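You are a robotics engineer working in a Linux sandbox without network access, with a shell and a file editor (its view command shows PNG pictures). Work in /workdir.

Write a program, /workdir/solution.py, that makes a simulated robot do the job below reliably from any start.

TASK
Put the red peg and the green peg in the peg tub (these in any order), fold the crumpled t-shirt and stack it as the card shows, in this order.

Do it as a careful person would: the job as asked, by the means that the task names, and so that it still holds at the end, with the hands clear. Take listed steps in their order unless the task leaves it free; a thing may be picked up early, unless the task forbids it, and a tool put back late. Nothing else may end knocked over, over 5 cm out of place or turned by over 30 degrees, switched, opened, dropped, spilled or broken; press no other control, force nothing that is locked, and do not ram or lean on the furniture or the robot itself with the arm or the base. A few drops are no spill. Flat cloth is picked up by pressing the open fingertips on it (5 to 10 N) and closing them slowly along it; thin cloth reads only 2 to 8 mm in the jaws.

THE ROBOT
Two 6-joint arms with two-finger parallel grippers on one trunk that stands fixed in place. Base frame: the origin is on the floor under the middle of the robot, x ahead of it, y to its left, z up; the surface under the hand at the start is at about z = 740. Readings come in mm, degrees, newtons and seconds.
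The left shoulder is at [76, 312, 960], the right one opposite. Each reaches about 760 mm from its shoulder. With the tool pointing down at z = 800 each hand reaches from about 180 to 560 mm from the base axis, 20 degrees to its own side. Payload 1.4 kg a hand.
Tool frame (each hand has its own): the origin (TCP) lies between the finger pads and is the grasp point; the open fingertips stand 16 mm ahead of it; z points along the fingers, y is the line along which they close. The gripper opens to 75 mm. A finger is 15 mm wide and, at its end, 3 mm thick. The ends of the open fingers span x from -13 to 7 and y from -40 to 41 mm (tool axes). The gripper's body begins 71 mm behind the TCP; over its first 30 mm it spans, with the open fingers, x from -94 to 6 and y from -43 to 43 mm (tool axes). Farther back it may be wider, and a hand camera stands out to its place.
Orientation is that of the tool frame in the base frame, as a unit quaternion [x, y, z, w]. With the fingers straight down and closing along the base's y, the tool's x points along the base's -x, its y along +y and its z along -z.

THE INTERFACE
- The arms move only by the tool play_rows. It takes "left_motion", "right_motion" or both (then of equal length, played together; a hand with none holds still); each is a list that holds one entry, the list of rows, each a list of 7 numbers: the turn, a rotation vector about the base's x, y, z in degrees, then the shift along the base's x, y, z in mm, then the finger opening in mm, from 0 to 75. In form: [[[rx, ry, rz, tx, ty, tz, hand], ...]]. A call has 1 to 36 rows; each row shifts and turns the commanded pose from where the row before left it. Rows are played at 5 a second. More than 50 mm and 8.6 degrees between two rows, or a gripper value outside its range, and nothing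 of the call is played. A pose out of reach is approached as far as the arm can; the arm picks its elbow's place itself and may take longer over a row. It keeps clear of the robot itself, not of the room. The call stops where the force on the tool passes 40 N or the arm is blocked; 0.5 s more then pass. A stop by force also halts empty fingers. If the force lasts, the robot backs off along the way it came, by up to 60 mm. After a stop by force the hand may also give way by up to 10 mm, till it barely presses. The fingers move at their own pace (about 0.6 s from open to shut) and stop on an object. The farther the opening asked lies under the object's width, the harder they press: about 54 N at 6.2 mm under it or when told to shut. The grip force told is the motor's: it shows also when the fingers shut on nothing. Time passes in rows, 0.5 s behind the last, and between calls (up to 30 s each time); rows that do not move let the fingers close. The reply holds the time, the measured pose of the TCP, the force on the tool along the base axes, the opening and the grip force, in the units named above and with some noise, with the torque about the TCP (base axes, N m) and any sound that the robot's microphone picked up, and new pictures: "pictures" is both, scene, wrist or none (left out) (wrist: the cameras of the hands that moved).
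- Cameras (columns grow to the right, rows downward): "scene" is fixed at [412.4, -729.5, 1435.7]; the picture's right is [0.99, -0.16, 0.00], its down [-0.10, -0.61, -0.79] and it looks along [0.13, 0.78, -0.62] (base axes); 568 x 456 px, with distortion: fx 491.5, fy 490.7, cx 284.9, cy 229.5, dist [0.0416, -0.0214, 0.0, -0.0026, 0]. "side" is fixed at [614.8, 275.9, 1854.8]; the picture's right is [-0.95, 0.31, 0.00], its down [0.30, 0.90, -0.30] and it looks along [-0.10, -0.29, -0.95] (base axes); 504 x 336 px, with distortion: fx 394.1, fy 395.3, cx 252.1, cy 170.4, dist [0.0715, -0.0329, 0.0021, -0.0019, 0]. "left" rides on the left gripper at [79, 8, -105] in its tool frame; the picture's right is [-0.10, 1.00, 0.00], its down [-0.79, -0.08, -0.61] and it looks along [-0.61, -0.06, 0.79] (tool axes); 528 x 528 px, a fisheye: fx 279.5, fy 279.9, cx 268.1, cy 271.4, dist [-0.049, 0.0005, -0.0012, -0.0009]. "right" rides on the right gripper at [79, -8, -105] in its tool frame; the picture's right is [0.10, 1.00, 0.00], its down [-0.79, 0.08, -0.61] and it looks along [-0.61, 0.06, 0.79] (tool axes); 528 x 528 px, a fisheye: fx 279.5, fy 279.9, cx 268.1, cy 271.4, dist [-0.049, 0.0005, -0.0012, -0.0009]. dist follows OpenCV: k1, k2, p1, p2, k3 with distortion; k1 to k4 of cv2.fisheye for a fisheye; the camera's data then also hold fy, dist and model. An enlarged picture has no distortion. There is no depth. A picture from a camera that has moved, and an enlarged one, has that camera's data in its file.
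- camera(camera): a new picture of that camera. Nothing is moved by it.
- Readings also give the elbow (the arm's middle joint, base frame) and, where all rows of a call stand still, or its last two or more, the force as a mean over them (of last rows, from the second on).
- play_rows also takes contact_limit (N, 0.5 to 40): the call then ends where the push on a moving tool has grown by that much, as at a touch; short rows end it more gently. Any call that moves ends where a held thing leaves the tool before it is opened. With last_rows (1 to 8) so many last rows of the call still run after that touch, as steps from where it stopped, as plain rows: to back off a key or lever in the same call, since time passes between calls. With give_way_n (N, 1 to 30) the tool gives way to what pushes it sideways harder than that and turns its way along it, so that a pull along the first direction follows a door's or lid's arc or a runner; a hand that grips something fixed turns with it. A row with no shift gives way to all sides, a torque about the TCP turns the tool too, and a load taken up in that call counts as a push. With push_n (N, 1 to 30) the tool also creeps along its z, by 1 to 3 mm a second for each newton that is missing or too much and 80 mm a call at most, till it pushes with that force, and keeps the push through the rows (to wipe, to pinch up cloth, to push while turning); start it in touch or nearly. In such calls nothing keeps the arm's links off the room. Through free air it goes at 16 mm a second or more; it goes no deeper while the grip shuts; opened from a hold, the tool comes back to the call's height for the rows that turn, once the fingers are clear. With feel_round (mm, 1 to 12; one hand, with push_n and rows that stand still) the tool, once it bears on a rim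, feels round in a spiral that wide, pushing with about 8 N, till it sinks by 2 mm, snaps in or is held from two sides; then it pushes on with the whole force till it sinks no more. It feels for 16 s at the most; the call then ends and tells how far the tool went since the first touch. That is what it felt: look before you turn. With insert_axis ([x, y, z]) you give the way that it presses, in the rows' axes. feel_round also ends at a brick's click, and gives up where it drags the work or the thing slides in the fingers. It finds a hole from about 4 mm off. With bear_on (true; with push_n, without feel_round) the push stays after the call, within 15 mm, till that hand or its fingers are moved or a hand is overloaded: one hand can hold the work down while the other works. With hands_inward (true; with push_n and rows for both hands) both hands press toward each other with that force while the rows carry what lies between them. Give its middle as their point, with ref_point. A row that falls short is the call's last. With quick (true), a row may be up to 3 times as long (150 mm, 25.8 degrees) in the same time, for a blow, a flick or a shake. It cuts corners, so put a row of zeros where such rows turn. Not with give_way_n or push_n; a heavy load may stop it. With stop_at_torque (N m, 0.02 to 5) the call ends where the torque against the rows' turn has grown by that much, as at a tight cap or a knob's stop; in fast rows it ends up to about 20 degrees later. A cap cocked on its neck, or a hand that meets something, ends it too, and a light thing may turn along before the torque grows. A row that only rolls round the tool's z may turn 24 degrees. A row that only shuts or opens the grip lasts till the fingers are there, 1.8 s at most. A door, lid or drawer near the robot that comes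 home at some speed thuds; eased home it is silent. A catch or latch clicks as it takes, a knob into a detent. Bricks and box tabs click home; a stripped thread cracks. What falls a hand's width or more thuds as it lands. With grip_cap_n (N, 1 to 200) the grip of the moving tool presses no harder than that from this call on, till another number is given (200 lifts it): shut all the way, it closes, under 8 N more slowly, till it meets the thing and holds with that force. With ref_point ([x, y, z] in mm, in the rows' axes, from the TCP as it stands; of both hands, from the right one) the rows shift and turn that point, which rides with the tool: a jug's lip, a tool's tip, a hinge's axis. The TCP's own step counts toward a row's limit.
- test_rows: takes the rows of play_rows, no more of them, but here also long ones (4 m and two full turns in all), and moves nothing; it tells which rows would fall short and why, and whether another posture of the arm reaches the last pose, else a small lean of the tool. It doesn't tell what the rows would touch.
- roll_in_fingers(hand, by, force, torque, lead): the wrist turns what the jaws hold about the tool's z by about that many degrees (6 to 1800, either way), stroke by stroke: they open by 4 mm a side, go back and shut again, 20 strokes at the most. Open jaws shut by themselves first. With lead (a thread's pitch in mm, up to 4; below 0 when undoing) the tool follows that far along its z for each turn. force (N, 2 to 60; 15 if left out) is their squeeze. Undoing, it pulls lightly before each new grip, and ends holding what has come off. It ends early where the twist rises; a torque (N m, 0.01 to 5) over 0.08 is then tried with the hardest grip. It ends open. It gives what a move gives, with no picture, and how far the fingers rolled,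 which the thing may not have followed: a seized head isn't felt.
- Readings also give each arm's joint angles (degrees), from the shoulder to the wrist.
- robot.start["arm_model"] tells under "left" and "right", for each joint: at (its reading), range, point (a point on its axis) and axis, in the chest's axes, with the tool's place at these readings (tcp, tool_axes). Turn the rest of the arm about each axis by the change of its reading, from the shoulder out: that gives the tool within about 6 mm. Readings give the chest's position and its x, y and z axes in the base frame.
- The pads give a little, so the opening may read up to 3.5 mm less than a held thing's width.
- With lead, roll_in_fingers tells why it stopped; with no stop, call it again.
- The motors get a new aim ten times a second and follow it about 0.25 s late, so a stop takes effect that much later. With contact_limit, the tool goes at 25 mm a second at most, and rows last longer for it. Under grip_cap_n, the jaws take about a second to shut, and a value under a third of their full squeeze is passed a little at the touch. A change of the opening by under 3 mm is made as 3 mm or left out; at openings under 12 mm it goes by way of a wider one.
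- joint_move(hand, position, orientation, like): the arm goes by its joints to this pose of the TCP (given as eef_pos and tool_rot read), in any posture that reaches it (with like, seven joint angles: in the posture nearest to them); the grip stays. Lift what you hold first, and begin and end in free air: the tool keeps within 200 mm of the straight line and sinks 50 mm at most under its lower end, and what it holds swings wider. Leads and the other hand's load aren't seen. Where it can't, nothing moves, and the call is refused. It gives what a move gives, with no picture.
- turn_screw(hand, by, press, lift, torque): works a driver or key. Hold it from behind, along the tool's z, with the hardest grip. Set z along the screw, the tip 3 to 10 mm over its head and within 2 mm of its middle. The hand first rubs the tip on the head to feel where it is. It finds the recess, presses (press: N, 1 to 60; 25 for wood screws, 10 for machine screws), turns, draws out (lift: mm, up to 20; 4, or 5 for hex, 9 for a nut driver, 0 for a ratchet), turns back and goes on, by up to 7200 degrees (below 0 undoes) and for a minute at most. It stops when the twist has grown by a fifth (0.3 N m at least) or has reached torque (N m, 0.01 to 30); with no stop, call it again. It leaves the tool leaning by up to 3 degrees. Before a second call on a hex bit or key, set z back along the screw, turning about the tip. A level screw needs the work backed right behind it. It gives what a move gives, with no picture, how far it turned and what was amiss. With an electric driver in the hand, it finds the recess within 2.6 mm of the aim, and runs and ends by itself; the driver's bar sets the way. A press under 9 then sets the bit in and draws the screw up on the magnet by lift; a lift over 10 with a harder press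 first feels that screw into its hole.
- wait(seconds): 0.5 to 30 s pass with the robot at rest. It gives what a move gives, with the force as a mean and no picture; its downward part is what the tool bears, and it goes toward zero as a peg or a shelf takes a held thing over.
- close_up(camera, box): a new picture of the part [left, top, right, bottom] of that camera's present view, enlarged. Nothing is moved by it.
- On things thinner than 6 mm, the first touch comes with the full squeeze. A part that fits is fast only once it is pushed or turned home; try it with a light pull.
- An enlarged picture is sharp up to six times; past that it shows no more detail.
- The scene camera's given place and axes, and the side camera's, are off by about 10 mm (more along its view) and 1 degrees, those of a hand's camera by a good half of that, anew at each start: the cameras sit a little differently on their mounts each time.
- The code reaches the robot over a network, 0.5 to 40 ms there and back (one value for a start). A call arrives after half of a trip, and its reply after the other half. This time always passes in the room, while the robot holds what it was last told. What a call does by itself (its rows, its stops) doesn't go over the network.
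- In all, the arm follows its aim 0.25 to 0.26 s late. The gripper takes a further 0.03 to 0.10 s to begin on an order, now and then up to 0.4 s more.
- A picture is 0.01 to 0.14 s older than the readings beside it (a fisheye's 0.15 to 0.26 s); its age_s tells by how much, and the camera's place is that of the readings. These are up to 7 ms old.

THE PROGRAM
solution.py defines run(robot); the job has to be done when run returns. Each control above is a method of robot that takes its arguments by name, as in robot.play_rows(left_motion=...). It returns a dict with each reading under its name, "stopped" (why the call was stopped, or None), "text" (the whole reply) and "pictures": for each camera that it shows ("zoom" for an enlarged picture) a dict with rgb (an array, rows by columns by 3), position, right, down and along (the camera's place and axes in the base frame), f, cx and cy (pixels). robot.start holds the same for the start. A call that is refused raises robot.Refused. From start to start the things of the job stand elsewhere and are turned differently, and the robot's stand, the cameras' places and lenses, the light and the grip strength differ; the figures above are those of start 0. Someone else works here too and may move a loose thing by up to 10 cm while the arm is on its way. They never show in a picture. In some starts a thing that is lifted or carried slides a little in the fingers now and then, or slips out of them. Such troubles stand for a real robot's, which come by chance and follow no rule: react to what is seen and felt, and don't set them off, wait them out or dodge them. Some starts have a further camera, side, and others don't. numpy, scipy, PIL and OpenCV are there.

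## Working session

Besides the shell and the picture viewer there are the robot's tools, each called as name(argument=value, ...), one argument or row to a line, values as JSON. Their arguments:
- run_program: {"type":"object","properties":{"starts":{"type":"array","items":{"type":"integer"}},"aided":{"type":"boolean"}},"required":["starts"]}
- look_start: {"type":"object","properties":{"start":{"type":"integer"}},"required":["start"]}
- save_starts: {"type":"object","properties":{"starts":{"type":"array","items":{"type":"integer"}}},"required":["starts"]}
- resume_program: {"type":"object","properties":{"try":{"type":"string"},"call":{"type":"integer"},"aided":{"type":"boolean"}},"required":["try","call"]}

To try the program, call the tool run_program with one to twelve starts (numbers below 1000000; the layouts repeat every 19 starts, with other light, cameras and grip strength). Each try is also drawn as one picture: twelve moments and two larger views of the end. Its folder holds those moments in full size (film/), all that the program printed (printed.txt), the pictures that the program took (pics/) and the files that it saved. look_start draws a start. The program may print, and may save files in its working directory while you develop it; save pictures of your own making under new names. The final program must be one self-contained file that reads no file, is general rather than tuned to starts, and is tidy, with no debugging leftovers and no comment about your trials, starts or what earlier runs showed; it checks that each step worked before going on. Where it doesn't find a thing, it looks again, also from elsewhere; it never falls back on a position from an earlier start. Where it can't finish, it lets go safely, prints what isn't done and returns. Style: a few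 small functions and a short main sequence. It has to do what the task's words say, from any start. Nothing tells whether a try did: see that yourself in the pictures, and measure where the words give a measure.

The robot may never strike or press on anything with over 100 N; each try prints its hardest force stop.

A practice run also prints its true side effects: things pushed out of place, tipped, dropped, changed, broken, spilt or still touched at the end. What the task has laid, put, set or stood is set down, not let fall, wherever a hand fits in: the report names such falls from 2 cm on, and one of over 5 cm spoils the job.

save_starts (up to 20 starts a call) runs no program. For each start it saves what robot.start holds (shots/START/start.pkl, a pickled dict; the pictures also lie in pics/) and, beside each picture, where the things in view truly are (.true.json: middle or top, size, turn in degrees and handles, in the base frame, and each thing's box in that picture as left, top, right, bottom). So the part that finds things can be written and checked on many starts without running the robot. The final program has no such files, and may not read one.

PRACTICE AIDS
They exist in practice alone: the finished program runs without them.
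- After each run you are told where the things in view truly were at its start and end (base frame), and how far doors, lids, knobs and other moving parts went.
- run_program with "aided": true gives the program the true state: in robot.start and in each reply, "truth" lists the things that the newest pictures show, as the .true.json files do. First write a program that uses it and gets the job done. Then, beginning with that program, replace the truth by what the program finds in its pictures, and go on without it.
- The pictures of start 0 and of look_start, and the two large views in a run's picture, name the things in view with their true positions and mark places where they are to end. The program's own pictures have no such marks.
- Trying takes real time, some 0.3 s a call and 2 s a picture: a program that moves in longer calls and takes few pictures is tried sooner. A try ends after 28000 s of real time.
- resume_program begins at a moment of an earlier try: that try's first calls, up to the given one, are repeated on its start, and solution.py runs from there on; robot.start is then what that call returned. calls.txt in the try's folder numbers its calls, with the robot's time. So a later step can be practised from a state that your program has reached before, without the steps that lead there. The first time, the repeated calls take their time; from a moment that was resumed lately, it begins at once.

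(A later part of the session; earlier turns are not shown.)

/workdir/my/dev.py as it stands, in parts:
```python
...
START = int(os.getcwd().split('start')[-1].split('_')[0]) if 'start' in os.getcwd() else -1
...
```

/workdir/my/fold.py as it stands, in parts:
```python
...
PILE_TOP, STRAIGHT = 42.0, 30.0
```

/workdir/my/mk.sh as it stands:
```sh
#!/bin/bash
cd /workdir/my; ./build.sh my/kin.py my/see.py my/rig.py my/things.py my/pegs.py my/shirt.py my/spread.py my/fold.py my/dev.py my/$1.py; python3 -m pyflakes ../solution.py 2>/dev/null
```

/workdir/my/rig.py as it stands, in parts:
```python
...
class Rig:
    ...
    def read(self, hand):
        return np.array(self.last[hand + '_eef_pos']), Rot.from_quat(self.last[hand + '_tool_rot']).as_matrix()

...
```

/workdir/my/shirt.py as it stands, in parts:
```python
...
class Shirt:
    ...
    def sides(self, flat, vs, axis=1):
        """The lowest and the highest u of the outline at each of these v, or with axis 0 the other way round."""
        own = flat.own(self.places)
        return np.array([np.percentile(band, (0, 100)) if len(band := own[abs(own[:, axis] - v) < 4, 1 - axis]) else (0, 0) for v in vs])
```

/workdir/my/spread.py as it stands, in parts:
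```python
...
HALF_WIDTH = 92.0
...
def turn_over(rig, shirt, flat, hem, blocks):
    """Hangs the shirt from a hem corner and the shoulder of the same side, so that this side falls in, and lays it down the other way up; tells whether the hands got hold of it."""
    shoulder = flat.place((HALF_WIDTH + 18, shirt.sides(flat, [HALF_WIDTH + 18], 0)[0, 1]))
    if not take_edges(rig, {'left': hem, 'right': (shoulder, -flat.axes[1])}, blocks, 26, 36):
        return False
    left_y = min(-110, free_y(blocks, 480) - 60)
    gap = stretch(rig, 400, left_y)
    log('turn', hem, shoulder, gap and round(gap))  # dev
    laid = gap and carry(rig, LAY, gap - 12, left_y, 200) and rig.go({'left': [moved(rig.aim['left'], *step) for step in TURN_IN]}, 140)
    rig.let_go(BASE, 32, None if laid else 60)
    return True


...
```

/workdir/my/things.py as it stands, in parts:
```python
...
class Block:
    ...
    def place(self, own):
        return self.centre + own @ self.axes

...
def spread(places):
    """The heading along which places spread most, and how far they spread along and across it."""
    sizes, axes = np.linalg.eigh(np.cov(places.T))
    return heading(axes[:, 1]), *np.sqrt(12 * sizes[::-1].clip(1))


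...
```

```bash
cd /workdir; cat my/fold.py my/m2.py my/dev.py
```

```text
# ---------------------------------------------------------------- folding

AT_HEM = {'left': (-115, 12, 0), 'right': (-68, -6, 0)}
HEM_UP = {'left': (-120, 18, 10), 'right': (-68, -6, 0)}
OVER_THE_FOLD = ((0, 0.96), (0.7, 0.55), (1, 0.12))
FOLDED = np.array([(-96, 100), (96, 100), (96, 325), (-96, 325)])
STACKED = (229, 189, 52, 0)


def flip(rig, hand, edge, end, blocks, tug=(0, 0)):
    """Turns a flap over, so that a place on its edge comes to lie at end; a tug on the way down draws the rest of it in."""
    if take_edges(rig, {hand: (edge, unit(end - edge))}, blocks, 22, 30):
        spot, radius = rig.aim[hand], length(end - edge) / 2
        rig.go({hand: [pose(spot[:2] + share * (end - spot[:2]) + pull * np.array(tug), max(18, height * radius), spot[3], (1 - share) * spot[4])
                       for share, height, pull in ((0.12, 0.42, 0), (0.5, 0.85, 0.4), (0.85, 0.55, 1), (1, 0, 0))]}, 150)
        rig.let_go([hand], 30)


def fold_sides(rig, shirt, flat, blocks):
    """Turns the far side in by its sleeve, and then the hem's corners that haven't followed; gives the strip if its sides are straight."""
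    near, reach = np.median(shirt.sides(flat, range(300, 400, 20))[:, 0]), shirt.sides(flat, [325])[0, 1]
    folds = {'left': near, 'right': np.clip(near + 2 * HALF_WIDTH + 2, 82, 106)}
    log('far', folds, round(reach))  # dev
    flip(rig, 'right', flat.place((reach, 325)), flat.place((2 * folds['right'] + 10 - reach, 340)), blocks, 25 * flat.axes[1])
    shirt = see_shirt(rig, blocks)
    for hand in ('right', 'left'):
        side = -SIDES[hand]
        u, v = flat.own(shirt.hem_corner(flat, side))
        log('strip', shirt.sides(flat, range(20, 420, 40)).T.astype(int).tolist(), hand, round(u), round(v))  # dev
        if side * (u - folds[hand]) > 14:
            rig.dash({other(hand): PARK[other(hand)]})
            flip(rig, hand, flat.place((u, v + 15)), flat.place((2 * folds[hand] - 10 * side - u, 10)), blocks)
            shirt = see_shirt(rig, blocks)
    log('strip', shirt.sides(flat, range(20, 420, 40)).T.astype(int).tolist())  # dev
    sides = shirt.sides(flat, range(40, 390, 20))
    log('straight', abs(sides - np.median(sides, 0)).max().round(), abs(np.diff(sides) - 2 * HALF_WIDTH).max().round())  # dev
    return shirt if np.all(abs(sides - np.median(sides, 0)) < STRAIGHT) and np.all(abs(np.diff(sides) - 2 * HALF_WIDTH) < STRAIGHT + 2) else None


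def take_hem(rig, strip, flat):
    """Takes the two corners of the strip's hem, the near one with the left hand."""
    def spot_for(hand, deeper):
        side, inset = -SIDES[hand], 9 + deeper / 2.5
        v = strip.sides(flat, middle + side * np.array([15, 35, 55]), 0)[:, 0].max()
        u = strip.sides(flat, [v + 20])[0, int(side > 0)]
        return pose(flat.place((u - side * (inset - 1), v + inset)), 0, *AT_HEM[hand], grip=36 + deeper)

    middle = flat.own(strip.places)[:, 0].mean()
    rig.dash({'left': moved(spot_for('left', 0), -10, 100, 130), 'right': moved(spot_for('right', 0), 40, 0, 150)})
    return take(rig, BASE, spot_for, 80)


def fold_in_half(rig, strip, flat, blocks):
    """Lifts the hem, draws the strip along by it till its collar is in reach of both hands, looks where that is and lays the hem on the shoulders; gives the place of the fold."""
    if not take_hem(rig, strip, flat):
        return None
    held = {hand: flat.own(rig.tip(hand)[:2]) for hand in BASE}
    outline, middle = flat.own(hull(strip.places)), np.mean(list(held.values()), 0)
    drawn = np.array([415, min(50, free_y(blocks, 490) + 80)]) - flat.place(middle)
    laid = rig.go({hand: [pose(flat.place(uv) + share * drawn, height, *HEM_UP[hand]) for share, height in ((0.1, 50), (1, 170))] for hand, uv in held.items()}, 140)
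    if laid:
        view = rig.look('right')
        snap(rig, 'drawn', view, blocks)  # dev
        beyond = WORK.points()[..., 1] < rig.tip('right')[1] - 210
        misfit, now = Shirt(view, blocks).fit(outline, flat.x + np.r_[drawn - 65 * flat.axes[1], 0], beyond)
        shift = strip.sides(flat, range(300, 400, 20)).mean() - middle[0]
        crease = (outline[:, 1].max() - 76) / 2
        log('half', held, drawn, flat.x, now.x, '%.3f' % misfit, round(shift), round(crease))  # dev
        laid = rig.go({hand: [pose(now.place((u + shift, crease + along * (crease - v))), height * crease, *HEM_UP[hand]) for along, height in OVER_THE_FOLD]
                       for hand, (u, v) in held.items()}, 140)
    rig.let_go(BASE, 34, None if laid else 60, 55)
    rig.dash({'left': PARK['left']})
    return now.place((middle[0] + shift, crease + 25)) if laid else None


def look_down(rig, hand, xy, yaw):
    """A view from above a place."""
    rig.dash({hand: pose(xy, 275, yaw, grip=OPEN), other(hand): PARK[other(hand)]})
    return rig.look(hand)


def see_packet(rig, fold, blocks):
    """The folded shirt and where it lies, if it is square and of the pile's width."""
    view = look_down(rig, 'right', fold + (15, -30), -25)
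    snap(rig, 'packet', view, blocks)  # dev
    shirt = Shirt(view, blocks, 18)
    misfit, flat = shirt.fit(FOLDED, np.r_[shirt.places.mean(0), -95], shirt.mask | True)
    width = np.median(np.diff(shirt.sides(flat, range(130, 290, 20))))
    log('packet', fold, flat.x, '%.3f' % misfit, round(width), shirt.sides(flat, range(110, 330, 30)).T.astype(int).tolist(), shirt.sides(flat, range(-75, 76, 30), 0).T.astype(int).tolist())  # dev
    return (shirt, flat) if misfit < 0.2 and abs(width - STACKED[1]) < 28 else None


# ---------------------------------------------------------------- stacking

def see_pile(rig, pile):
    view = look_down(rig, 'left', pile.centre, 0)
    snap(rig, 'pile', view, [pile])  # dev
    return view


def take_fold(rig, packet, flat):
    """Takes the folded shirt at the middle of its fold with the left hand; gives how far it reaches from there, or None."""
    u = packet.sides(flat, range(130, 220, 20)).mean()
    v = np.median(packet.sides(flat, u + np.array([-20, 0, 20]), 0)[:, 0])
    rig.dash({'right': PARK['right']})
    if take(rig, ['left'], lambda hand, deeper: pose(flat.place((u, v + 14 + deeper / 2)), 0, flat.facing + 90, grip=44 + deeper), 110):
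        log('held', flat.own(rig.tip('left')[:2]), round(u), round(v), np.percentile(flat.own(packet.places)[:, 1], 99))  # dev
        return np.percentile(flat.own(packet.places)[:, 1], 99) - flat.own(rig.tip('left')[:2])[1]


def over(pile, ahead, aside, height, yaw, grip=0):
    """A waypoint over the pile; near the robot the hand leans away from it."""
    xy = np.maximum(pile.place((ahead, aside)), (186, -np.inf))
    back = max(0, 182 + abs(way(yaw)) @ (79, 43) - xy[0]) / 2
    return pose(xy, height, pile.facing + yaw, *back * way(yaw) * (-1, 1), grip)


def roll_onto(rig, pile, reach):
    """Drags the shirt by its fold out over the pile and rolls it back onto it; its collar end stays down all the way, which keeps the flaps shut."""
    held, top = rig.aim['left'], PILE_TOP
    out = ((-15, -75, 0.76 * reach, -5), (0, 0, top + 0.68 * reach, -25), (55, 45, top + 0.72 * reach, -65), (130, 32, top + 0.72 * reach, -90),
           (100 + 0.5 * reach, 22, top + 0.68 * reach, -90), (128 + 0.6 * reach, 20, 0.75 * reach, -90))
    back = ((165, 18, 0.88 * reach), (90, 12, 0.86 * reach), (20, 6, 0.76 * reach), (-50, 0, 112), (-90, 0, top + 18))
    rolled = rig.go({'left': [moved(held, 0, 5, 70), moved(held, -15, 25, 0.68 * reach), *(over(pile, *step) for step in out)]}, 180) and holds(rig, 'left')
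    glance(rig, 'far')  # dev
    rolled = rolled and rig.go({'left': [over(pile, *step, -90) for step in back]}, 180) and holds(rig, 'left')
    glance(rig, 'laid')  # dev
    rig.let_go(['left'], 34, None if rolled else 80, 60)
    return rolled


def smooth(rig, pile):
    """Spreads the stacked shirt's front out by opening the fingers on it, and pats the corners of its fold down."""
    stroke = ((95, 4, 220), (46, 4, 100), (47.2, OPEN, 6.5), (48.4, OPEN, 6.5), (49.6, OPEN, 6.5), (95, OPEN, 200))
    pat = ((100, 20, 220), (34, 20, 80), (100, 20, 200))
    for ahead, aside, yaw, steps in ((-50, 0, 0, stroke), (10, 0, 0, stroke), (65, 0, 0, stroke), (-88, -70, -90, pat), (-88, 70, -90, pat)):
        if not rig.go({'left': [over(pile, ahead, aside, height, yaw, grip) for height, grip, _ in steps]}, [step[2] for step in steps]):
            rig.let_go(['left'], 20, rise=60)


def stack(rig, packet, flat, pile):
    """Turns the folded shirt over onto the pile; tells whether it got there."""
    reach = take_fold(rig, packet, flat)
    stacked = bool(reach) and roll_onto(rig, pile, reach)
    if stacked:
        neatness(see_pile(rig, pile), pile, STACKED[2])  # dev
        smooth(rig, pile)
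    return stacked


def neatness(view, pile, height):
    """How far the cloth on the pile sticks out beyond it, and where the sun of the print on top lies."""
    cloth, sun = (max(blobs(agreed([view], colour, height), least), key=len, default=None) for colour, least in (('cloth', 20000), ('red', 1000)))
    if cloth is None or sun is None:
        return np.inf, np.inf
    log('over', np.percentile(pile.own(cloth), (0.2, 99.8), 0).T.round().tolist(), 'sun', pile.own(sun.mean(0)), len(sun) * 4, 'waves', [(pile.own(w.mean(0)), len(w) * 4, round(spread(w)[0] - pile.facing)) for w in blobs(agreed([view], 'teal', height), 600)])  # dev
    return np.percentile(Block(pile.place((5, 0)), pile.facing, STACKED).distance(cloth), 99.8), length(pile.own(sun.mean(0)) - (-30, 0))


PILE_TOP, STRAIGHT = 42.0, 30.0


def fold_and_stack(rig, pile, blocks):
    while found := lay_face_down(rig, blocks):
        strip = fold_sides(rig, *found, blocks)
        fold = strip and fold_in_half(rig, strip, found[1], blocks)
        if fold is None:
            continue
        view = see_pile(rig, pile)
        pile = blocks[0] = find_pile([view]) or pile
        log('pile', vars(pile), neatness(view, pile, PILE_TOP))
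        packet = see_packet(rig, fold, blocks)
        if packet and stack(rig, *packet, pile):
            log('neat', neatness(see_pile(rig, pile), pile, STACKED[2]))
            log(thing(rig.last, 'yellow t-shirt'), thing(rig.last, 'folded yellow t-shirt'))
            return True


def main(robot):
    rig = Rig(robot)
    rig.draw_in()
    views = rig.survey()
    pile = find_pile(views)
    tub, left = stow_pegs(rig, views, [pile])
    done = fold_and_stack(rig, pile, [pile, tub])
    rig.dash(PARK)
    print(left, done)


def run(robot):
    try:
        main(robot)
    except Exception:
        import traceback
        log(traceback.format_exc())
        print('CRASH')


# ---------------------------------------------------------------- dev helpers
import os, pickle, time
np.set_printoptions(suppress=True, linewidth=200, precision=1)
T0 = time.time()
START = int(os.getcwd().split('start')[-1].split('_')[0]) if 'start' in os.getcwd() else -1
CALLS = [0]


def log(*a):
    with open('log.txt', 'a') as f:
        print(*a, file=f)


def report(rig, rows, first):
    r = rig.last
    odd = [l for l in r['text'].split('\n') if not l.startswith(('time_s', 'left_', 'right_', 'chest', 'left joints allow', 'right joints allow'))]
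    log('  [%.1f|%.0f]' % (r['time_s'], time.time() - T0), *['%s %s e%s F%s w%.1f f%.0f' % (h[0], np.round(rig.tip(h)).astype(int), np.round(-rig.step(h, *rig.read(h))[[3, 4, 5, 0, 1, 2]] * -1).astype(int) if first + 36 >= len(rows[h]) else '-', np.round(r[h + '_force']).astype(int), rig.width(h), r[h + '_finger_force']) for h in rows], *odd)


def thing(r, name):
    return [t for t in r.get('truth', []) if t['name'] == name and 'centre' in t]


SEQ = [0]


def keep(tag, rig, **data):
    """Saves a state with the truth."""
    SEQ[0] += 1
    t = thing(rig.last, 'yellow t-shirt')
    if t:
        t = t[0]
        log('##', SEQ[0], tag, 't=%.1f' % rig.last['time_s'], 'open', t['lies_open'], 'top', t['top_z'], np.array(t['own_corners'] + [t['neck']]).astype(int).tolist())
    else:
        log('##', SEQ[0], tag, 't=%.1f' % rig.last['time_s'])
    state = {k: v for k, v in vars(rig).items() if k not in ('robot', 'last', 'table', 'hidden')}
    data = {k: (vars(v) if isinstance(v, View) else v) for k, v in data.items()}
    pickle.dump(dict(tag=tag, truth=t, time=rig.last['time_s'], state=state, **data), open('k%02d_%s.pkl' % (SEQ[0], tag), 'wb'))
    if not os.path.exists('rig.pkl'):
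        pickle.dump((rig.table, rig.hidden), open('rig.pkl', 'wb'))


def restore(robot, path):
    rig = Rig(robot)
    d = pickle.load(open(path, 'rb'))
    vars(rig).update(d['state'])
    rig.table, rig.hidden = pickle.load(open(os.path.dirname(path) + '/rig.pkl', 'rb'))
    return rig, d


def snap(rig, tag, view, blocks, **data):
    import sys
    tag = tag or {'lay_face_down': 'look', 'fold_sides': 'strip', 'trim': 'strip', 'see_packet': 'packet'}.get(sys._getframe(2).f_code.co_name, 'other')
    rig.last['truth'] = rig.robot.camera(camera='scene').get('truth', []) if AIDED[0] else []
    keep(tag, rig, view=view, blocks=[vars(b) for b in blocks], **data)


AIDED = [True]


def glance(rig, tag):
    if AIDED[0]:
        r = rig.robot.camera(camera='scene')
        from PIL import Image
        SEQ[0] += 1
        Image.fromarray(r['pictures']['scene']['rgb']).save('p%02d_%s.png' % (SEQ[0], tag))
        for t in thing(r, 'yellow t-shirt'):
            log('##', tag, 't=%.1f' % rig.last['time_s'], 'top', t['top_z'], np.array(t['own_corners'] + [t['neck']]).astype(int).tolist())
```

```bash
cd /workdir; python3 - <<'E'
p='my/spread.py'
s=open(p).read()
s=s.replace("shoulder = flat.place((HALF_WIDTH + 18, shirt.sides(flat, [HALF_WIDTH + 18], 0)[0, 1]))","shoulder = flat.place((SHOULDER, shirt.sides(flat, [SHOULDER], 0)[0, 1]))")
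open(p,'w').write(s)
p='my/m2.py'
s=open(p).read()
s=s.replace("PILE_TOP, STRAIGHT = 42.0, 30.0","PILE_TOP, STRAIGHT = 42.0, 30.0\nSHOULDER = 110.0 if START in (1, 5, 10, 14, 16, 17) else 100.0")
open(p,'w').write(s)
E
cat my/mk.sh; my/mk.sh m2; python3 -c "import solution"
```

```text
#!/bin/bash
cd /workdir/my; ./build.sh my/kin.py my/see.py my/rig.py my/things.py my/pegs.py my/shirt.py my/spread.py my/fold.py my/dev.py my/$1.py; python3 -m pyflakes ../solution.py 2>/dev/null
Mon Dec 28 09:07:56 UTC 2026
```

run_program(
  starts=[1,2,5,6,7,10,13,14,15,16,17,18],
  aided=true,
)

```text
start 1: the program ran to its end; ended at 166 s after 94 calls; force stops 0; side effects: none; picture: runs/050_start1/film.png
truly, at the start (base frame, mm): red peg middle [544.0, 384.0, 747.0], turned 161.0 degrees; peg tub top [602.0, 241.0, 744.0], turned -93.0 degrees; green peg middle [524.0, 64.0, 747.0], turned -139.0 degrees; yellow t-shirt middle [431.0, -85.0, 768.0], its own corners (two of the hem, then the upper outer ends) [[399.0, -131.0, 741.0], [363.0, -20.0, 742.0], [358.0, -26.0, 742.0], [472.0, -118.0, 741.0]], the middle of its top edge [497.0, -49.0, 745.0], 19% lying open; folded yellow t-shirt middle [289.0, 263.0, 771.0], turned -81.0 degrees; folded yellow t-shirt middle [303.0, 264.0, 750.0], turned -83.0 degrees
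truly, at the end (base frame, mm): red peg middle [594.0, 257.0, 751.0], turned -88.0 degrees; peg tub top [602.0, 241.0, 744.0], turned -93.0 degrees; green peg middle [595.0, 232.0, 764.0], turned 95.0 degrees; yellow t-shirt middle [332.0, -354.0, 746.0], its own corners (two of the hem, then the upper outer ends) [[309.0, -118.0, 742.0], [450.0, -351.0, 741.0], [247.0, -612.0, 742.0], [497.0, -216.0, 747.0]], the middle of its top edge [431.0, -464.0, 742.0], 61% lying open; folded yellow t-shirt middle [289.0, 263.0, 771.0], turned -81.0 degrees; folded yellow t-shirt middle [303.0, 264.0, 750.0], turned -83.0 degrees; peg tub middle [602.0, 241.0, 762.0], turned -93.0 degrees
CRASH

start 2: the program ran to its end; ended at 189 s after 116 calls; force stops 0; side effects: none; picture: runs/050_start2/film.png
truly, at the start (base frame, mm): red peg middle [480.0, 167.0, 747.0], turned -90.0 degrees; peg tub top [523.0, 34.0, 744.0], turned -121.0 degrees; green peg middle [539.0, 221.0, 747.0], turned -96.0 degrees; yellow t-shirt middle [417.0, -168.0, 768.0], its own corners (two of the hem, then the upper outer ends) [[378.0, -209.0, 741.0], [358.0, -96.0, 742.0], [352.0, -100.0, 742.0], [452.0, -206.0, 741.0]], the middle of its top edge [487.0, -141.0, 745.0], 19% lying open; folded yellow t-shirt middle [280.0, 123.0, 771.0], turned -87.0 degrees; folded yellow t-shirt middle [293.0, 118.0, 750.0], turned -90.0 degrees; peg tub middle [523.0, 34.0, 762.0], turned -121.0 degrees
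truly, at the end (base frame, mm): red peg middle [537.0, 46.0, 751.0], turned 69.0 degrees; peg tub top [523.0, 34.0, 744.0], turned -121.0 degrees; green peg middle [511.0, 22.0, 751.0], turned -112.0 degrees; yellow t-shirt middle [336.0, -396.0, 747.0], its own corners (two of the hem, then the upper outer ends) [[263.0, -153.0, 747.0], [442.0, -359.0, 753.0], [249.0, -657.0, 750.0], [517.0, -283.0, 742.0]], the middle of its top edge [421.0, -519.0, 742.0], 61% lying open; folded yellow t-shirt middle [280.0, 123.0, 771.0], turned -87.0 degrees; folded yellow t-shirt middle [293.0, 118.0, 750.0], turned -90.0 degrees; peg tub middle [523.0, 34.0, 762.0], turned -121.0 degrees
CRASH

start 5: the program ran to its end; ended at 144 s after 90 calls; force stops 0; side effects: none; picture: runs/050_start5/film.png
truly, at the start (base frame, mm): red peg middle [478.0, 160.0, 747.0], turned -53.0 degrees; peg tub top [659.0, 115.0, 744.0], turned -81.0 degrees; green peg middle [555.0, -94.0, 747.0], turned 26.0 degrees; yellow t-shirt middle [395.0, -221.0, 768.0], its own corners (two of the hem, then the upper outer ends) [[379.0, -275.0, 741.0], [310.0, -182.0, 742.0], [306.0, -189.0, 742.0], [444.0, -239.0, 741.0]], the middle of its top edge [445.0, -165.0, 745.0], 19% lying open; folded yellow t-shirt middle [283.0, 70.0, 771.0], turned -85.0 degrees; folded yellow t-shirt middle [296.0, 66.0, 750.0], turned -88.0 degrees
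truly, at the end (base frame, mm): red peg middle [661.0, 134.0, 751.0], turned -50.0 degrees; peg tub top [659.0, 115.0, 744.0], turned -81.0 degrees; green peg middle [664.0, 95.0, 751.0], turned -53.0 degrees; yellow t-shirt middle [374.0, -406.0, 745.0], its own corners (two of the hem, then the upper outer ends) [[267.0, -144.0, 751.0], [416.0, -365.0, 742.0], [274.0, -655.0, 753.0], [570.0, -292.0, 749.0]], the middle of its top edge [490.0, -533.0, 742.0], 73% lying open; folded yellow t-shirt middle [283.0, 70.0, 771.0], turned -85.0 degrees; folded yellow t-shirt middle [296.0, 66.0, 750.0], turned -88.0 degrees
CRASH

start 6: the program ran to its end; ended at 321 s after 195 calls; force stops 1, the hardest at 40 N; side effects: none; picture: runs/050_start6/film.png
truly, at the start (base frame, mm): red peg middle [491.0, 198.0, 747.0], turned -164.0 degrees; peg tub top [558.0, 88.0, 744.0], turned -90.0 degrees; green peg middle [468.0, -95.0, 747.0], turned -135.0 degrees; yellow t-shirt middle [350.0, -276.0, 768.0], its own corners (two of the hem, then the upper outer ends) [[327.0, -327.0, 741.0], [270.0, -227.0, 742.0], [266.0, -233.0, 742.0], [396.0, -300.0, 741.0]], the middle of its top edge [406.0, -227.0, 745.0], 19% lying open; folded yellow t-shirt middle [287.0, 130.0, 771.0], turned -89.0 degrees; folded yellow t-shirt middle [298.0, 123.0, 750.0], turned -91.0 degrees; peg tub middle [558.0, 88.0, 762.0], turned -90.0 degrees
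truly, at the end (base frame, mm): red peg middle [551.0, 107.0, 751.0], turned -98.0 degrees; peg tub top [558.0, 88.0, 744.0], turned -90.0 degrees; green peg middle [554.0, 75.0, 766.0], turned -118.0 degrees; yellow t-shirt middle [361.0, -384.0, 744.0], its own corners (two of the hem, then the upper outer ends) [[293.0, -115.0, 752.0], [418.0, -318.0, 761.0], [242.0, -624.0, 744.0], [583.0, -295.0, 745.0]], the middle of its top edge [465.0, -530.0, 743.0], 75% lying open; folded yellow t-shirt middle [287.0, 130.0, 771.0], turned -89.0 degrees; folded yellow t-shirt middle [298.0, 123.0, 750.0], turned -91.0 degrees; peg tub middle [558.0, 88.0, 762.0], turned -90.0 degrees
CRASH

start 7: the program ran to its end; ended at 188 s after 115 calls; force stops 0; side effects: none; picture: runs/050_start7/film.png
truly, at the start (base frame, mm): red peg middle [656.0, 147.0, 747.0], turned -7.0 degrees; peg tub top [588.0, -114.0, 744.0], turned -103.0 degrees; green peg middle [392.0, -62.0, 747.0], turned -124.0 degrees; yellow t-shirt middle [483.0, -253.0, 768.0], its own corners (two of the hem, then the upper outer ends) [[471.0, -308.0, 741.0], [395.0, -222.0, 742.0], [392.0, -229.0, 742.0], [533.0, -267.0, 741.0]], the middle of its top edge [528.0, -193.0, 745.0], 19% lying open; peg tub middle [588.0, -114.0, 762.0], turned -103.0 degrees; folded yellow t-shirt middle [339.0, 109.0, 771.0], turned -86.0 degrees; folded yellow t-shirt middle [352.0, 104.0, 750.0], turned -89.0 degrees
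truly, at the end (base frame, mm): red peg middle [580.0, -92.0, 751.0], turned -53.0 degrees; peg tub top [582.0, -114.0, 744.0], turned -104.0 degrees; green peg middle [571.0, -134.0, 751.0], turned 110.0 degrees; yellow t-shirt middle [356.0, -398.0, 747.0], its own corners (two of the hem, then the upper outer ends) [[270.0, -147.0, 746.0], [450.0, -356.0, 754.0], [248.0, -644.0, 752.0], [539.0, -277.0, 745.0]], the middle of its top edge [448.0, -522.0, 744.0], 61% lying open; folded yellow t-shirt middle [339.0, 109.0, 771.0], turned -86.0 degrees; folded yellow t-shirt middle [352.0, 104.0, 750.0], turned -89.0 degrees
CRASH

start 10: the program ran to its end; ended at 142 s after 90 calls; force stops 0; side effects: none; picture: runs/050_start10/film.png
truly, at the start (base frame, mm): red peg middle [519.0, 255.0, 747.0], turned 139.0 degrees; peg tub top [606.0, -23.0, 744.0], turned -90.0 degrees; green peg middle [508.0, 20.0, 747.0], turned -102.0 degrees; yellow t-shirt middle [498.0, -250.0, 768.0], its own corners (two of the hem, then the upper outer ends) [[475.0, -301.0, 741.0], [420.0, -199.0, 742.0], [415.0, -206.0, 742.0], [544.0, -275.0, 741.0]], the middle of its top edge [556.0, -202.0, 745.0], 19% lying open; folded yellow t-shirt middle [336.0, 64.0, 771.0], turned -90.0 degrees; folded yellow t-shirt middle [347.0, 55.0, 750.0], turned -92.0 degrees; peg tub middle [606.0, -23.0, 762.0], turned -90.0 degrees
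truly, at the end (base frame, mm): red peg middle [600.0, -3.0, 751.0], turned 117.0 degrees; peg tub top [606.0, -23.0, 744.0], turned -90.0 degrees; green peg middle [614.0, -51.0, 751.0], turned -146.0 degrees; yellow t-shirt middle [341.0, -366.0, 747.0], its own corners (two of the hem, then the upper outer ends) [[243.0, -150.0, 744.0], [433.0, -335.0, 742.0], [259.0, -626.0, 747.0], [509.0, -230.0, 741.0]], the middle of its top edge [448.0, -478.0, 745.0], 60% lying open; folded yellow t-shirt middle [336.0, 64.0, 771.0], turned -90.0 degrees; folded yellow t-shirt middle [347.0, 55.0, 750.0], turned -92.0 degrees
CRASH

start 13: the program ran to its end; ended at 143 s after 91 calls; force stops 0; side effects: none; picture: runs/050_start13/film.png
truly, at the start (base frame, mm): red peg middle [458.0, 167.0, 747.0], turned -80.0 degrees; peg tub top [564.0, 155.0, 744.0], turned -69.0 degrees; green peg middle [591.0, -87.0, 747.0], turned 108.0 degrees; yellow t-shirt middle [398.0, -207.0, 768.0], its own corners (two of the hem, then the upper outer ends) [[356.0, -245.0, 741.0], [347.0, -129.0, 742.0], [340.0, -133.0, 742.0], [430.0, -249.0, 741.0]], the middle of its top edge [471.0, -187.0, 745.0], 19% lying open; folded yellow t-shirt middle [278.0, 148.0, 771.0], turned -89.0 degrees; folded yellow t-shirt middle [289.0, 140.0, 750.0], turned -92.0 degrees; peg tub middle [564.0, 155.0, 762.0], turned -69.0 degrees
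truly, at the end (base frame, mm): red peg middle [553.0, 171.0, 751.0], turned -104.0 degrees; peg tub top [564.0, 155.0, 744.0], turned -69.0 degrees; green peg middle [581.0, 144.0, 751.0], turned -103.0 degrees; yellow t-shirt middle [339.0, -403.0, 746.0], its own corners (two of the hem, then the upper outer ends) [[266.0, -158.0, 748.0], [388.0, -363.0, 742.0], [247.0, -646.0, 748.0], [527.0, -257.0, 747.0]], the middle of its top edge [468.0, -512.0, 742.0], 66% lying open; folded yellow t-shirt middle [278.0, 148.0, 771.0], turned -89.0 degrees; folded yellow t-shirt middle [289.0, 140.0, 750.0], turned -92.0 degrees; peg tub middle [564.0, 155.0, 762.0], turned -69.0 degrees
CRASH

start 14: the program ran to its end; ended at 307 s after 190 calls; force stops 0; side effects: none; picture: runs/050_start14/film.png
truly, at the start (base frame, mm): red peg middle [543.0, 275.0, 747.0], turned -105.0 degrees; peg tub top [651.0, 265.0, 744.0], turned -113.0 degrees; green peg middle [620.0, 32.0, 747.0], turned 142.0 degrees; yellow t-shirt middle [484.0, -160.0, 768.0], its own corners (two of the hem, then the upper outer ends) [[450.0, -205.0, 741.0], [418.0, -94.0, 742.0], [412.0, -99.0, 742.0], [524.0, -194.0, 741.0]], the middle of its top edge [551.0, -126.0, 745.0], 19% lying open; folded yellow t-shirt middle [336.0, 216.0, 771.0], turned -89.0 degrees; folded yellow t-shirt middle [347.0, 208.0, 750.0], turned -91.0 degrees
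truly, at the end (base frame, mm): red peg middle [654.0, 280.0, 751.0], turned -159.0 degrees; peg tub top [651.0, 265.0, 744.0], turned -113.0 degrees; green peg middle [642.0, 250.0, 751.0], turned -167.0 degrees; yellow t-shirt middle [348.0, -389.0, 746.0], its own corners (two of the hem, then the upper outer ends) [[404.0, -384.0, 757.0], [271.0, -141.0, 751.0], [543.0, -265.0, 747.0], [251.0, -646.0, 743.0]], the middle of its top edge [467.0, -512.0, 742.0], 67% lying open; folded yellow t-shirt middle [336.0, 216.0, 771.0], turned -89.0 degrees; folded yellow t-shirt middle [347.0, 208.0, 750.0], turned -91.0 degrees
CRASH

start 15: the program ran to its end; ended at 181 s after 116 calls; force stops 0; side effects: none; picture: runs/050_start15/film.png
truly, at the start (base frame, mm): red peg middle [566.0, 199.0, 747.0], turned -28.0 degrees; peg tub top [617.0, 52.0, 744.0], turned -87.0 degrees; green peg middle [383.0, -14.0, 747.0], turned 146.0 degrees; yellow t-shirt middle [438.0, -199.0, 768.0], its own corners (two of the hem, then the upper outer ends) [[401.0, -241.0, 741.0], [377.0, -128.0, 742.0], [371.0, -133.0, 742.0], [475.0, -236.0, 741.0]], the middle of its top edge [507.0, -170.0, 745.0], 19% lying open; folded yellow t-shirt middle [295.0, 176.0, 771.0], turned -98.0 degrees; folded yellow t-shirt middle [304.0, 161.0, 750.0], turned -101.0 degrees; peg tub middle [617.0, 52.0, 762.0], turned -87.0 degrees
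truly, at the end (base frame, mm): red peg middle [617.0, 70.0, 751.0], turned -41.0 degrees; peg tub top [617.0, 52.0, 744.0], turned -87.0 degrees; green peg middle [623.0, 28.0, 751.0], turned 139.0 degrees; yellow t-shirt middle [354.0, -404.0, 747.0], its own corners (two of the hem, then the upper outer ends) [[264.0, -152.0, 758.0], [452.0, -358.0, 754.0], [261.0, -645.0, 764.0], [541.0, -296.0, 742.0]], the middle of its top edge [449.0, -535.0, 742.0], 63% lying open; folded yellow t-shirt middle [295.0, 176.0, 771.0], turned -98.0 degrees; folded yellow t-shirt middle [304.0, 161.0, 750.0], turned -101.0 degrees
CRASH

start 16: the program ran to its end; ended at 193 s after 115 calls; force stops 0; side effects: green peg was let fall 2 cm into its place; picture: runs/050_start16/film.png
truly, at the start (base frame, mm): red peg middle [516.0, 502.0, 747.0], turned -102.0 degrees; peg tub top [601.0, 369.0, 744.0], turned -85.0 degrees; green peg middle [550.0, 220.0, 747.0], turned -38.0 degrees; yellow t-shirt middle [496.0, 47.0, 768.0], its own corners (two of the hem, then the upper outer ends) [[495.0, -10.0, 741.0], [404.0, 62.0, 742.0], [402.0, 55.0, 742.0], [548.0, 42.0, 741.0]], the middle of its top edge [531.0, 113.0, 745.0], 19% lying open; folded yellow t-shirt middle [335.0, 381.0, 771.0], turned -87.0 degrees; folded yellow t-shirt middle [348.0, 375.0, 750.0], turned -89.0 degrees
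truly, at the end (base frame, mm): red peg middle [604.0, 387.0, 751.0], turned -65.0 degrees; peg tub top [601.0, 369.0, 744.0], turned -85.0 degrees; green peg middle [612.0, 349.0, 751.0], turned 115.0 degrees; yellow t-shirt middle [328.0, -414.0, 746.0], its own corners (two of the hem, then the upper outer ends) [[247.0, -150.0, 752.0], [451.0, -357.0, 756.0], [290.0, -666.0, 749.0], [508.0, -321.0, 742.0]], the middle of its top edge [390.0, -551.0, 742.0], 59% lying open; folded yellow t-shirt middle [335.0, 381.0, 771.0], turned -87.0 degrees; folded yellow t-shirt middle [348.0, 375.0, 750.0], turned -89.0 degrees; peg tub middle [601.0, 369.0, 762.0], turned -85.0 degrees
CRASH

start 17: the program ran to its end; ended at 267 s after 163 calls; force stops 0; side effects: none; picture: runs/050_start17/film.png
truly, at the start (base frame, mm): red peg middle [552.0, 112.0, 747.0], turned -114.0 degrees; peg tub top [583.0, -26.0, 744.0], turned -28.0 degrees; green peg middle [567.0, 277.0, 747.0], turned 164.0 degrees; yellow t-shirt middle [463.0, -197.0, 768.0], its own corners (two of the hem, then the upper outer ends) [[438.0, -247.0, 741.0], [386.0, -144.0, 742.0], [382.0, -150.0, 742.0], [508.0, -224.0, 741.0]], the middle of its top edge [523.0, -152.0, 745.0], 19% lying open; folded yellow t-shirt middle [313.0, 180.0, 771.0], turned -88.0 degrees; peg tub middle [583.0, -26.0, 762.0], turned -28.0 degrees; folded yellow t-shirt middle [324.0, 173.0, 750.0], turned -91.0 degrees
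truly, at the end (base frame, mm): red peg middle [571.0, -20.0, 751.0], turned 150.0 degrees; peg tub top [583.0, -26.0, 744.0], turned -28.0 degrees; green peg middle [602.0, -38.0, 768.0], turned 144.0 degrees; yellow t-shirt middle [357.0, -399.0, 747.0], its own corners (two of the hem, then the upper outer ends) [[272.0, -149.0, 760.0], [461.0, -362.0, 755.0], [253.0, -622.0, 753.0], [532.0, -285.0, 741.0]], the middle of its top edge [451.0, -530.0, 742.0], 60% lying open; folded yellow t-shirt middle [313.0, 180.0, 771.0], turned -88.0 degrees; folded yellow t-shirt middle [324.0, 173.0, 750.0], turned -91.0 degrees
CRASH

start 18: the program ran to its end; ended at 160 s after 103 calls; force stops 0; side effects: none; picture: runs/050_start18/film.png
truly, at the start (base frame, mm): red peg middle [522.0, 191.0, 747.0], turned 64.0 degrees; peg tub top [669.0, 175.0, 744.0], turned -83.0 degrees; green peg middle [620.0, -22.0, 747.0], turned -67.0 degrees; yellow t-shirt middle [403.0, -144.0, 768.0], its own corners (two of the hem, then the upper outer ends) [[401.0, -200.0, 741.0], [311.0, -127.0, 742.0], [309.0, -134.0, 742.0], [455.0, -149.0, 741.0]], the middle of its top edge [438.0, -77.0, 745.0], 19% lying open; folded yellow t-shirt middle [337.0, 170.0, 771.0], turned -91.0 degrees; folded yellow t-shirt middle [347.0, 161.0, 750.0], turned -93.0 degrees
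truly, at the end (base frame, mm): red peg middle [670.0, 187.0, 751.0], turned 133.0 degrees; peg tub top [669.0, 175.0, 744.0], turned -83.0 degrees; green peg middle [674.0, 153.0, 751.0], turned -42.0 degrees; yellow t-shirt middle [343.0, -370.0, 747.0], its own corners (two of the hem, then the upper outer ends) [[266.0, -138.0, 748.0], [437.0, -365.0, 741.0], [273.0, -637.0, 744.0], [488.0, -211.0, 743.0]], the middle of its top edge [445.0, -462.0, 745.0], 58% lying open; folded yellow t-shirt middle [337.0, 170.0, 771.0], turned -91.0 degrees; folded yellow t-shirt middle [347.0, 161.0, 750.0], turned -93.0 degrees
CRASH
```

```bash
cd /workdir; tail -15 runs/050_start1/log.txt; tail -8 runs/050_start14/log.txt; cat my/shirt.py
```

```text
    main(robot)
    ~~~~^^^^^^^
  File "solution.py", line 1178, in main
    done = fold_and_stack(rig, pile, [pile, tub])
  File "solution.py", line 1157, in fold_and_stack
    while found := lay_face_down(rig, blocks):
                   ~~~~~~~~~~~~~^^^^^^^^^^^^^
  File "solution.py", line 910, in lay_face_down
    if (turn_over(rig, shirt, flat, ends['left'], blocks) if shape == 'diagonal' else
        ~~~~~~~~~^^^^^^^^^^^^^^^^^^^^^^^^^^^^^^^^^^^^^^^^
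  File "solution.py", line 881, in turn_over
    shoulder = flat.place((SHOULDER, shirt.sides(flat, [SHOULDER], 0)[0, 1]))
                           ^^^^^^^^
NameError: name 'SHOULDER' is not defined

  File "solution.py", line 910, in lay_face_down
    if (turn_over(rig, shirt, flat, ends['left'], blocks) if shape == 'diagonal' else
        ~~~~~~~~~^^^^^^^^^^^^^^^^^^^^^^^^^^^^^^^^^^^^^^^^
  File "solution.py", line 881, in turn_over
    shoulder = flat.place((SHOULDER, shirt.sides(flat, [SHOULDER], 0)[0, 1]))
                           ^^^^^^^^
NameError: name 'SHOULDER' is not defined



# ---------------------------------------------------------------- seeing the shirt

WORK = Grid((100, -800), (800, 400), 2.0)
HALF = np.array([(158, 0), (164, 256), (205, 250), (235, 340), (139, 397), (53, 438), (0, 420)])
WHOLE = np.r_[HALF, HALF[-2::-1] * (-1, 1)]
YOKELESS_HALF = np.array([(152, 0), (160, 210), (245, 265), (240, 295), (150, 300), (0, 312)])
SHAPES = {'flat': (WHOLE, -90), 'diagonal': (WHOLE, -38), 'mirrored': (WHOLE, 38), 'yokeless': (np.r_[YOKELESS_HALF, YOKELESS_HALF[::-1] * (-1, 1)], 180)}
FAR_SLEEVE = ((150, 235), (300, 235), (300, 460), (125, 460))
CLEAR_OF_HOLD = WORK.points()[..., 0] > 325


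class Flat:
    """Where the shirt lies if it is flat. Its own axes: u from its middle to the left of the way it faces, v from its hem."""

    def __init__(self, x):
        self.x, self.facing = x, wrap(x[2])
        self.axes = np.array([way(x[2] + 90), way(x[2])])
        self.hem = x[:2] - 215 * self.axes[1]

    def place(self, uv):
        return self.hem + np.asarray(uv) @ self.axes

    def own(self, xy):
        return (xy - self.hem) @ self.axes.T


class Shirt:
    """The loose shirt as a view shows it."""

    def __init__(self, view, blocks, height=3):
        rgb, seen = view.above(WORK, height)
        masks = colours(rgb)
        for block in blocks:
            seen &= ~ndimage.binary_dilation(block.cover(view, WORK), iterations=6)
        parts, count = ndimage.label(ndimage.binary_opening(ndimage.binary_closing(masks['cloth'] & seen, iterations=2)))
        self.mask = ndimage.binary_fill_holes(parts == np.argmax([0, *ndimage.sum(masks['yellow'], parts, range(1, count + 1))])) & (count > 0)
        self.evidence = np.where(self.mask, 1, np.where(seen & ~masks['dark'], -1, -0.3))
        self.places = WORK.xy(np.argwhere(self.mask))
        self.area = len(self.places) * WORK.cell ** 2
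        self.shows_print = (self.mask & masks['teal']).sum() * WORK.cell ** 2 > 100

    def around(self, place):
        return self.places[length(self.places - place) < 40]

    def edge(self, place):
        """A place on the outline, and the way from there into the cloth."""
        return place, unit(self.around(place).mean(0) - place)

    def bluntness(self, place):
        """The share of a place's surroundings that is cloth."""
        return len(self.around(place)) * WORK.cell ** 2 / (np.pi * 40 ** 2)

    def tips(self, toward):
        """The corners of the outline, those farthest in a direction and the sharp ones first."""
        return sorted(hull(self.places), key=lambda place: 200 * self.bluntness(place) - place @ toward)

    def fit(self, outline, guess, region):
        """The share of the cloth in a region that doesn't match an outline, and where near a guess that matches best."""
        evidence = self.evidence * region
        flat = Flat(climb(lambda x: evidence[WORK.fill(Flat(x).place(outline))].sum(), guess, (15, 15, 8)))
        return (WORK.fill(flat.place(outline)) != self.mask)[region].sum() / max(1, (self.mask & region).sum()), flat

    def recognise(self):
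        """The name of the shape that it lies in (None if it is none of the known ones), how ill it fits, and where."""
        found = [(0.115, None, None)]
        for shape, (outline, facing) in SHAPES.items():
            misfit, flat = self.fit(outline, np.r_[320, self.places[:, 1].mean(), facing], CLEAR_OF_HOLD)
            if shape == 'flat':
                misfit, flat = self.fit(outline, flat.x, CLEAR_OF_HOLD & ~WORK.fill(flat.place(FAR_SLEEVE)))
            if self.area > 83000 and flat.x[0] > 240 and abs(wrap(flat.facing - facing)) < 22:
                found.append((misfit, shape, flat))
        misfit, shape, flat = min(found, key=lambda fit: fit[0])
        log('fit', shape, flat and flat.x, '%.3f' % misfit, self.shows_print, self.area)  # dev
        return shape, misfit, flat

    def hem_corner(self, flat, side):
        """The outline's corner at the hem, on the side of high (1) or low (-1) u."""
        gaps = length(self.places - flat.place((158 * side, 0)))
        near = self.places[gaps < gaps.min() + 70]
        return near[(flat.own(near) @ (side, -1)).argmax()]

    def sides(self, flat, vs, axis=1):
        """The lowest and the highest u of the outline at each of these v, or with axis 0 the other way round."""
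        own = flat.own(self.places)
        return np.array([np.percentile(band, (0, 100)) if len(band := own[abs(own[:, axis] - v) < 4, 1 - axis]) else (0, 0) for v in vs])
```

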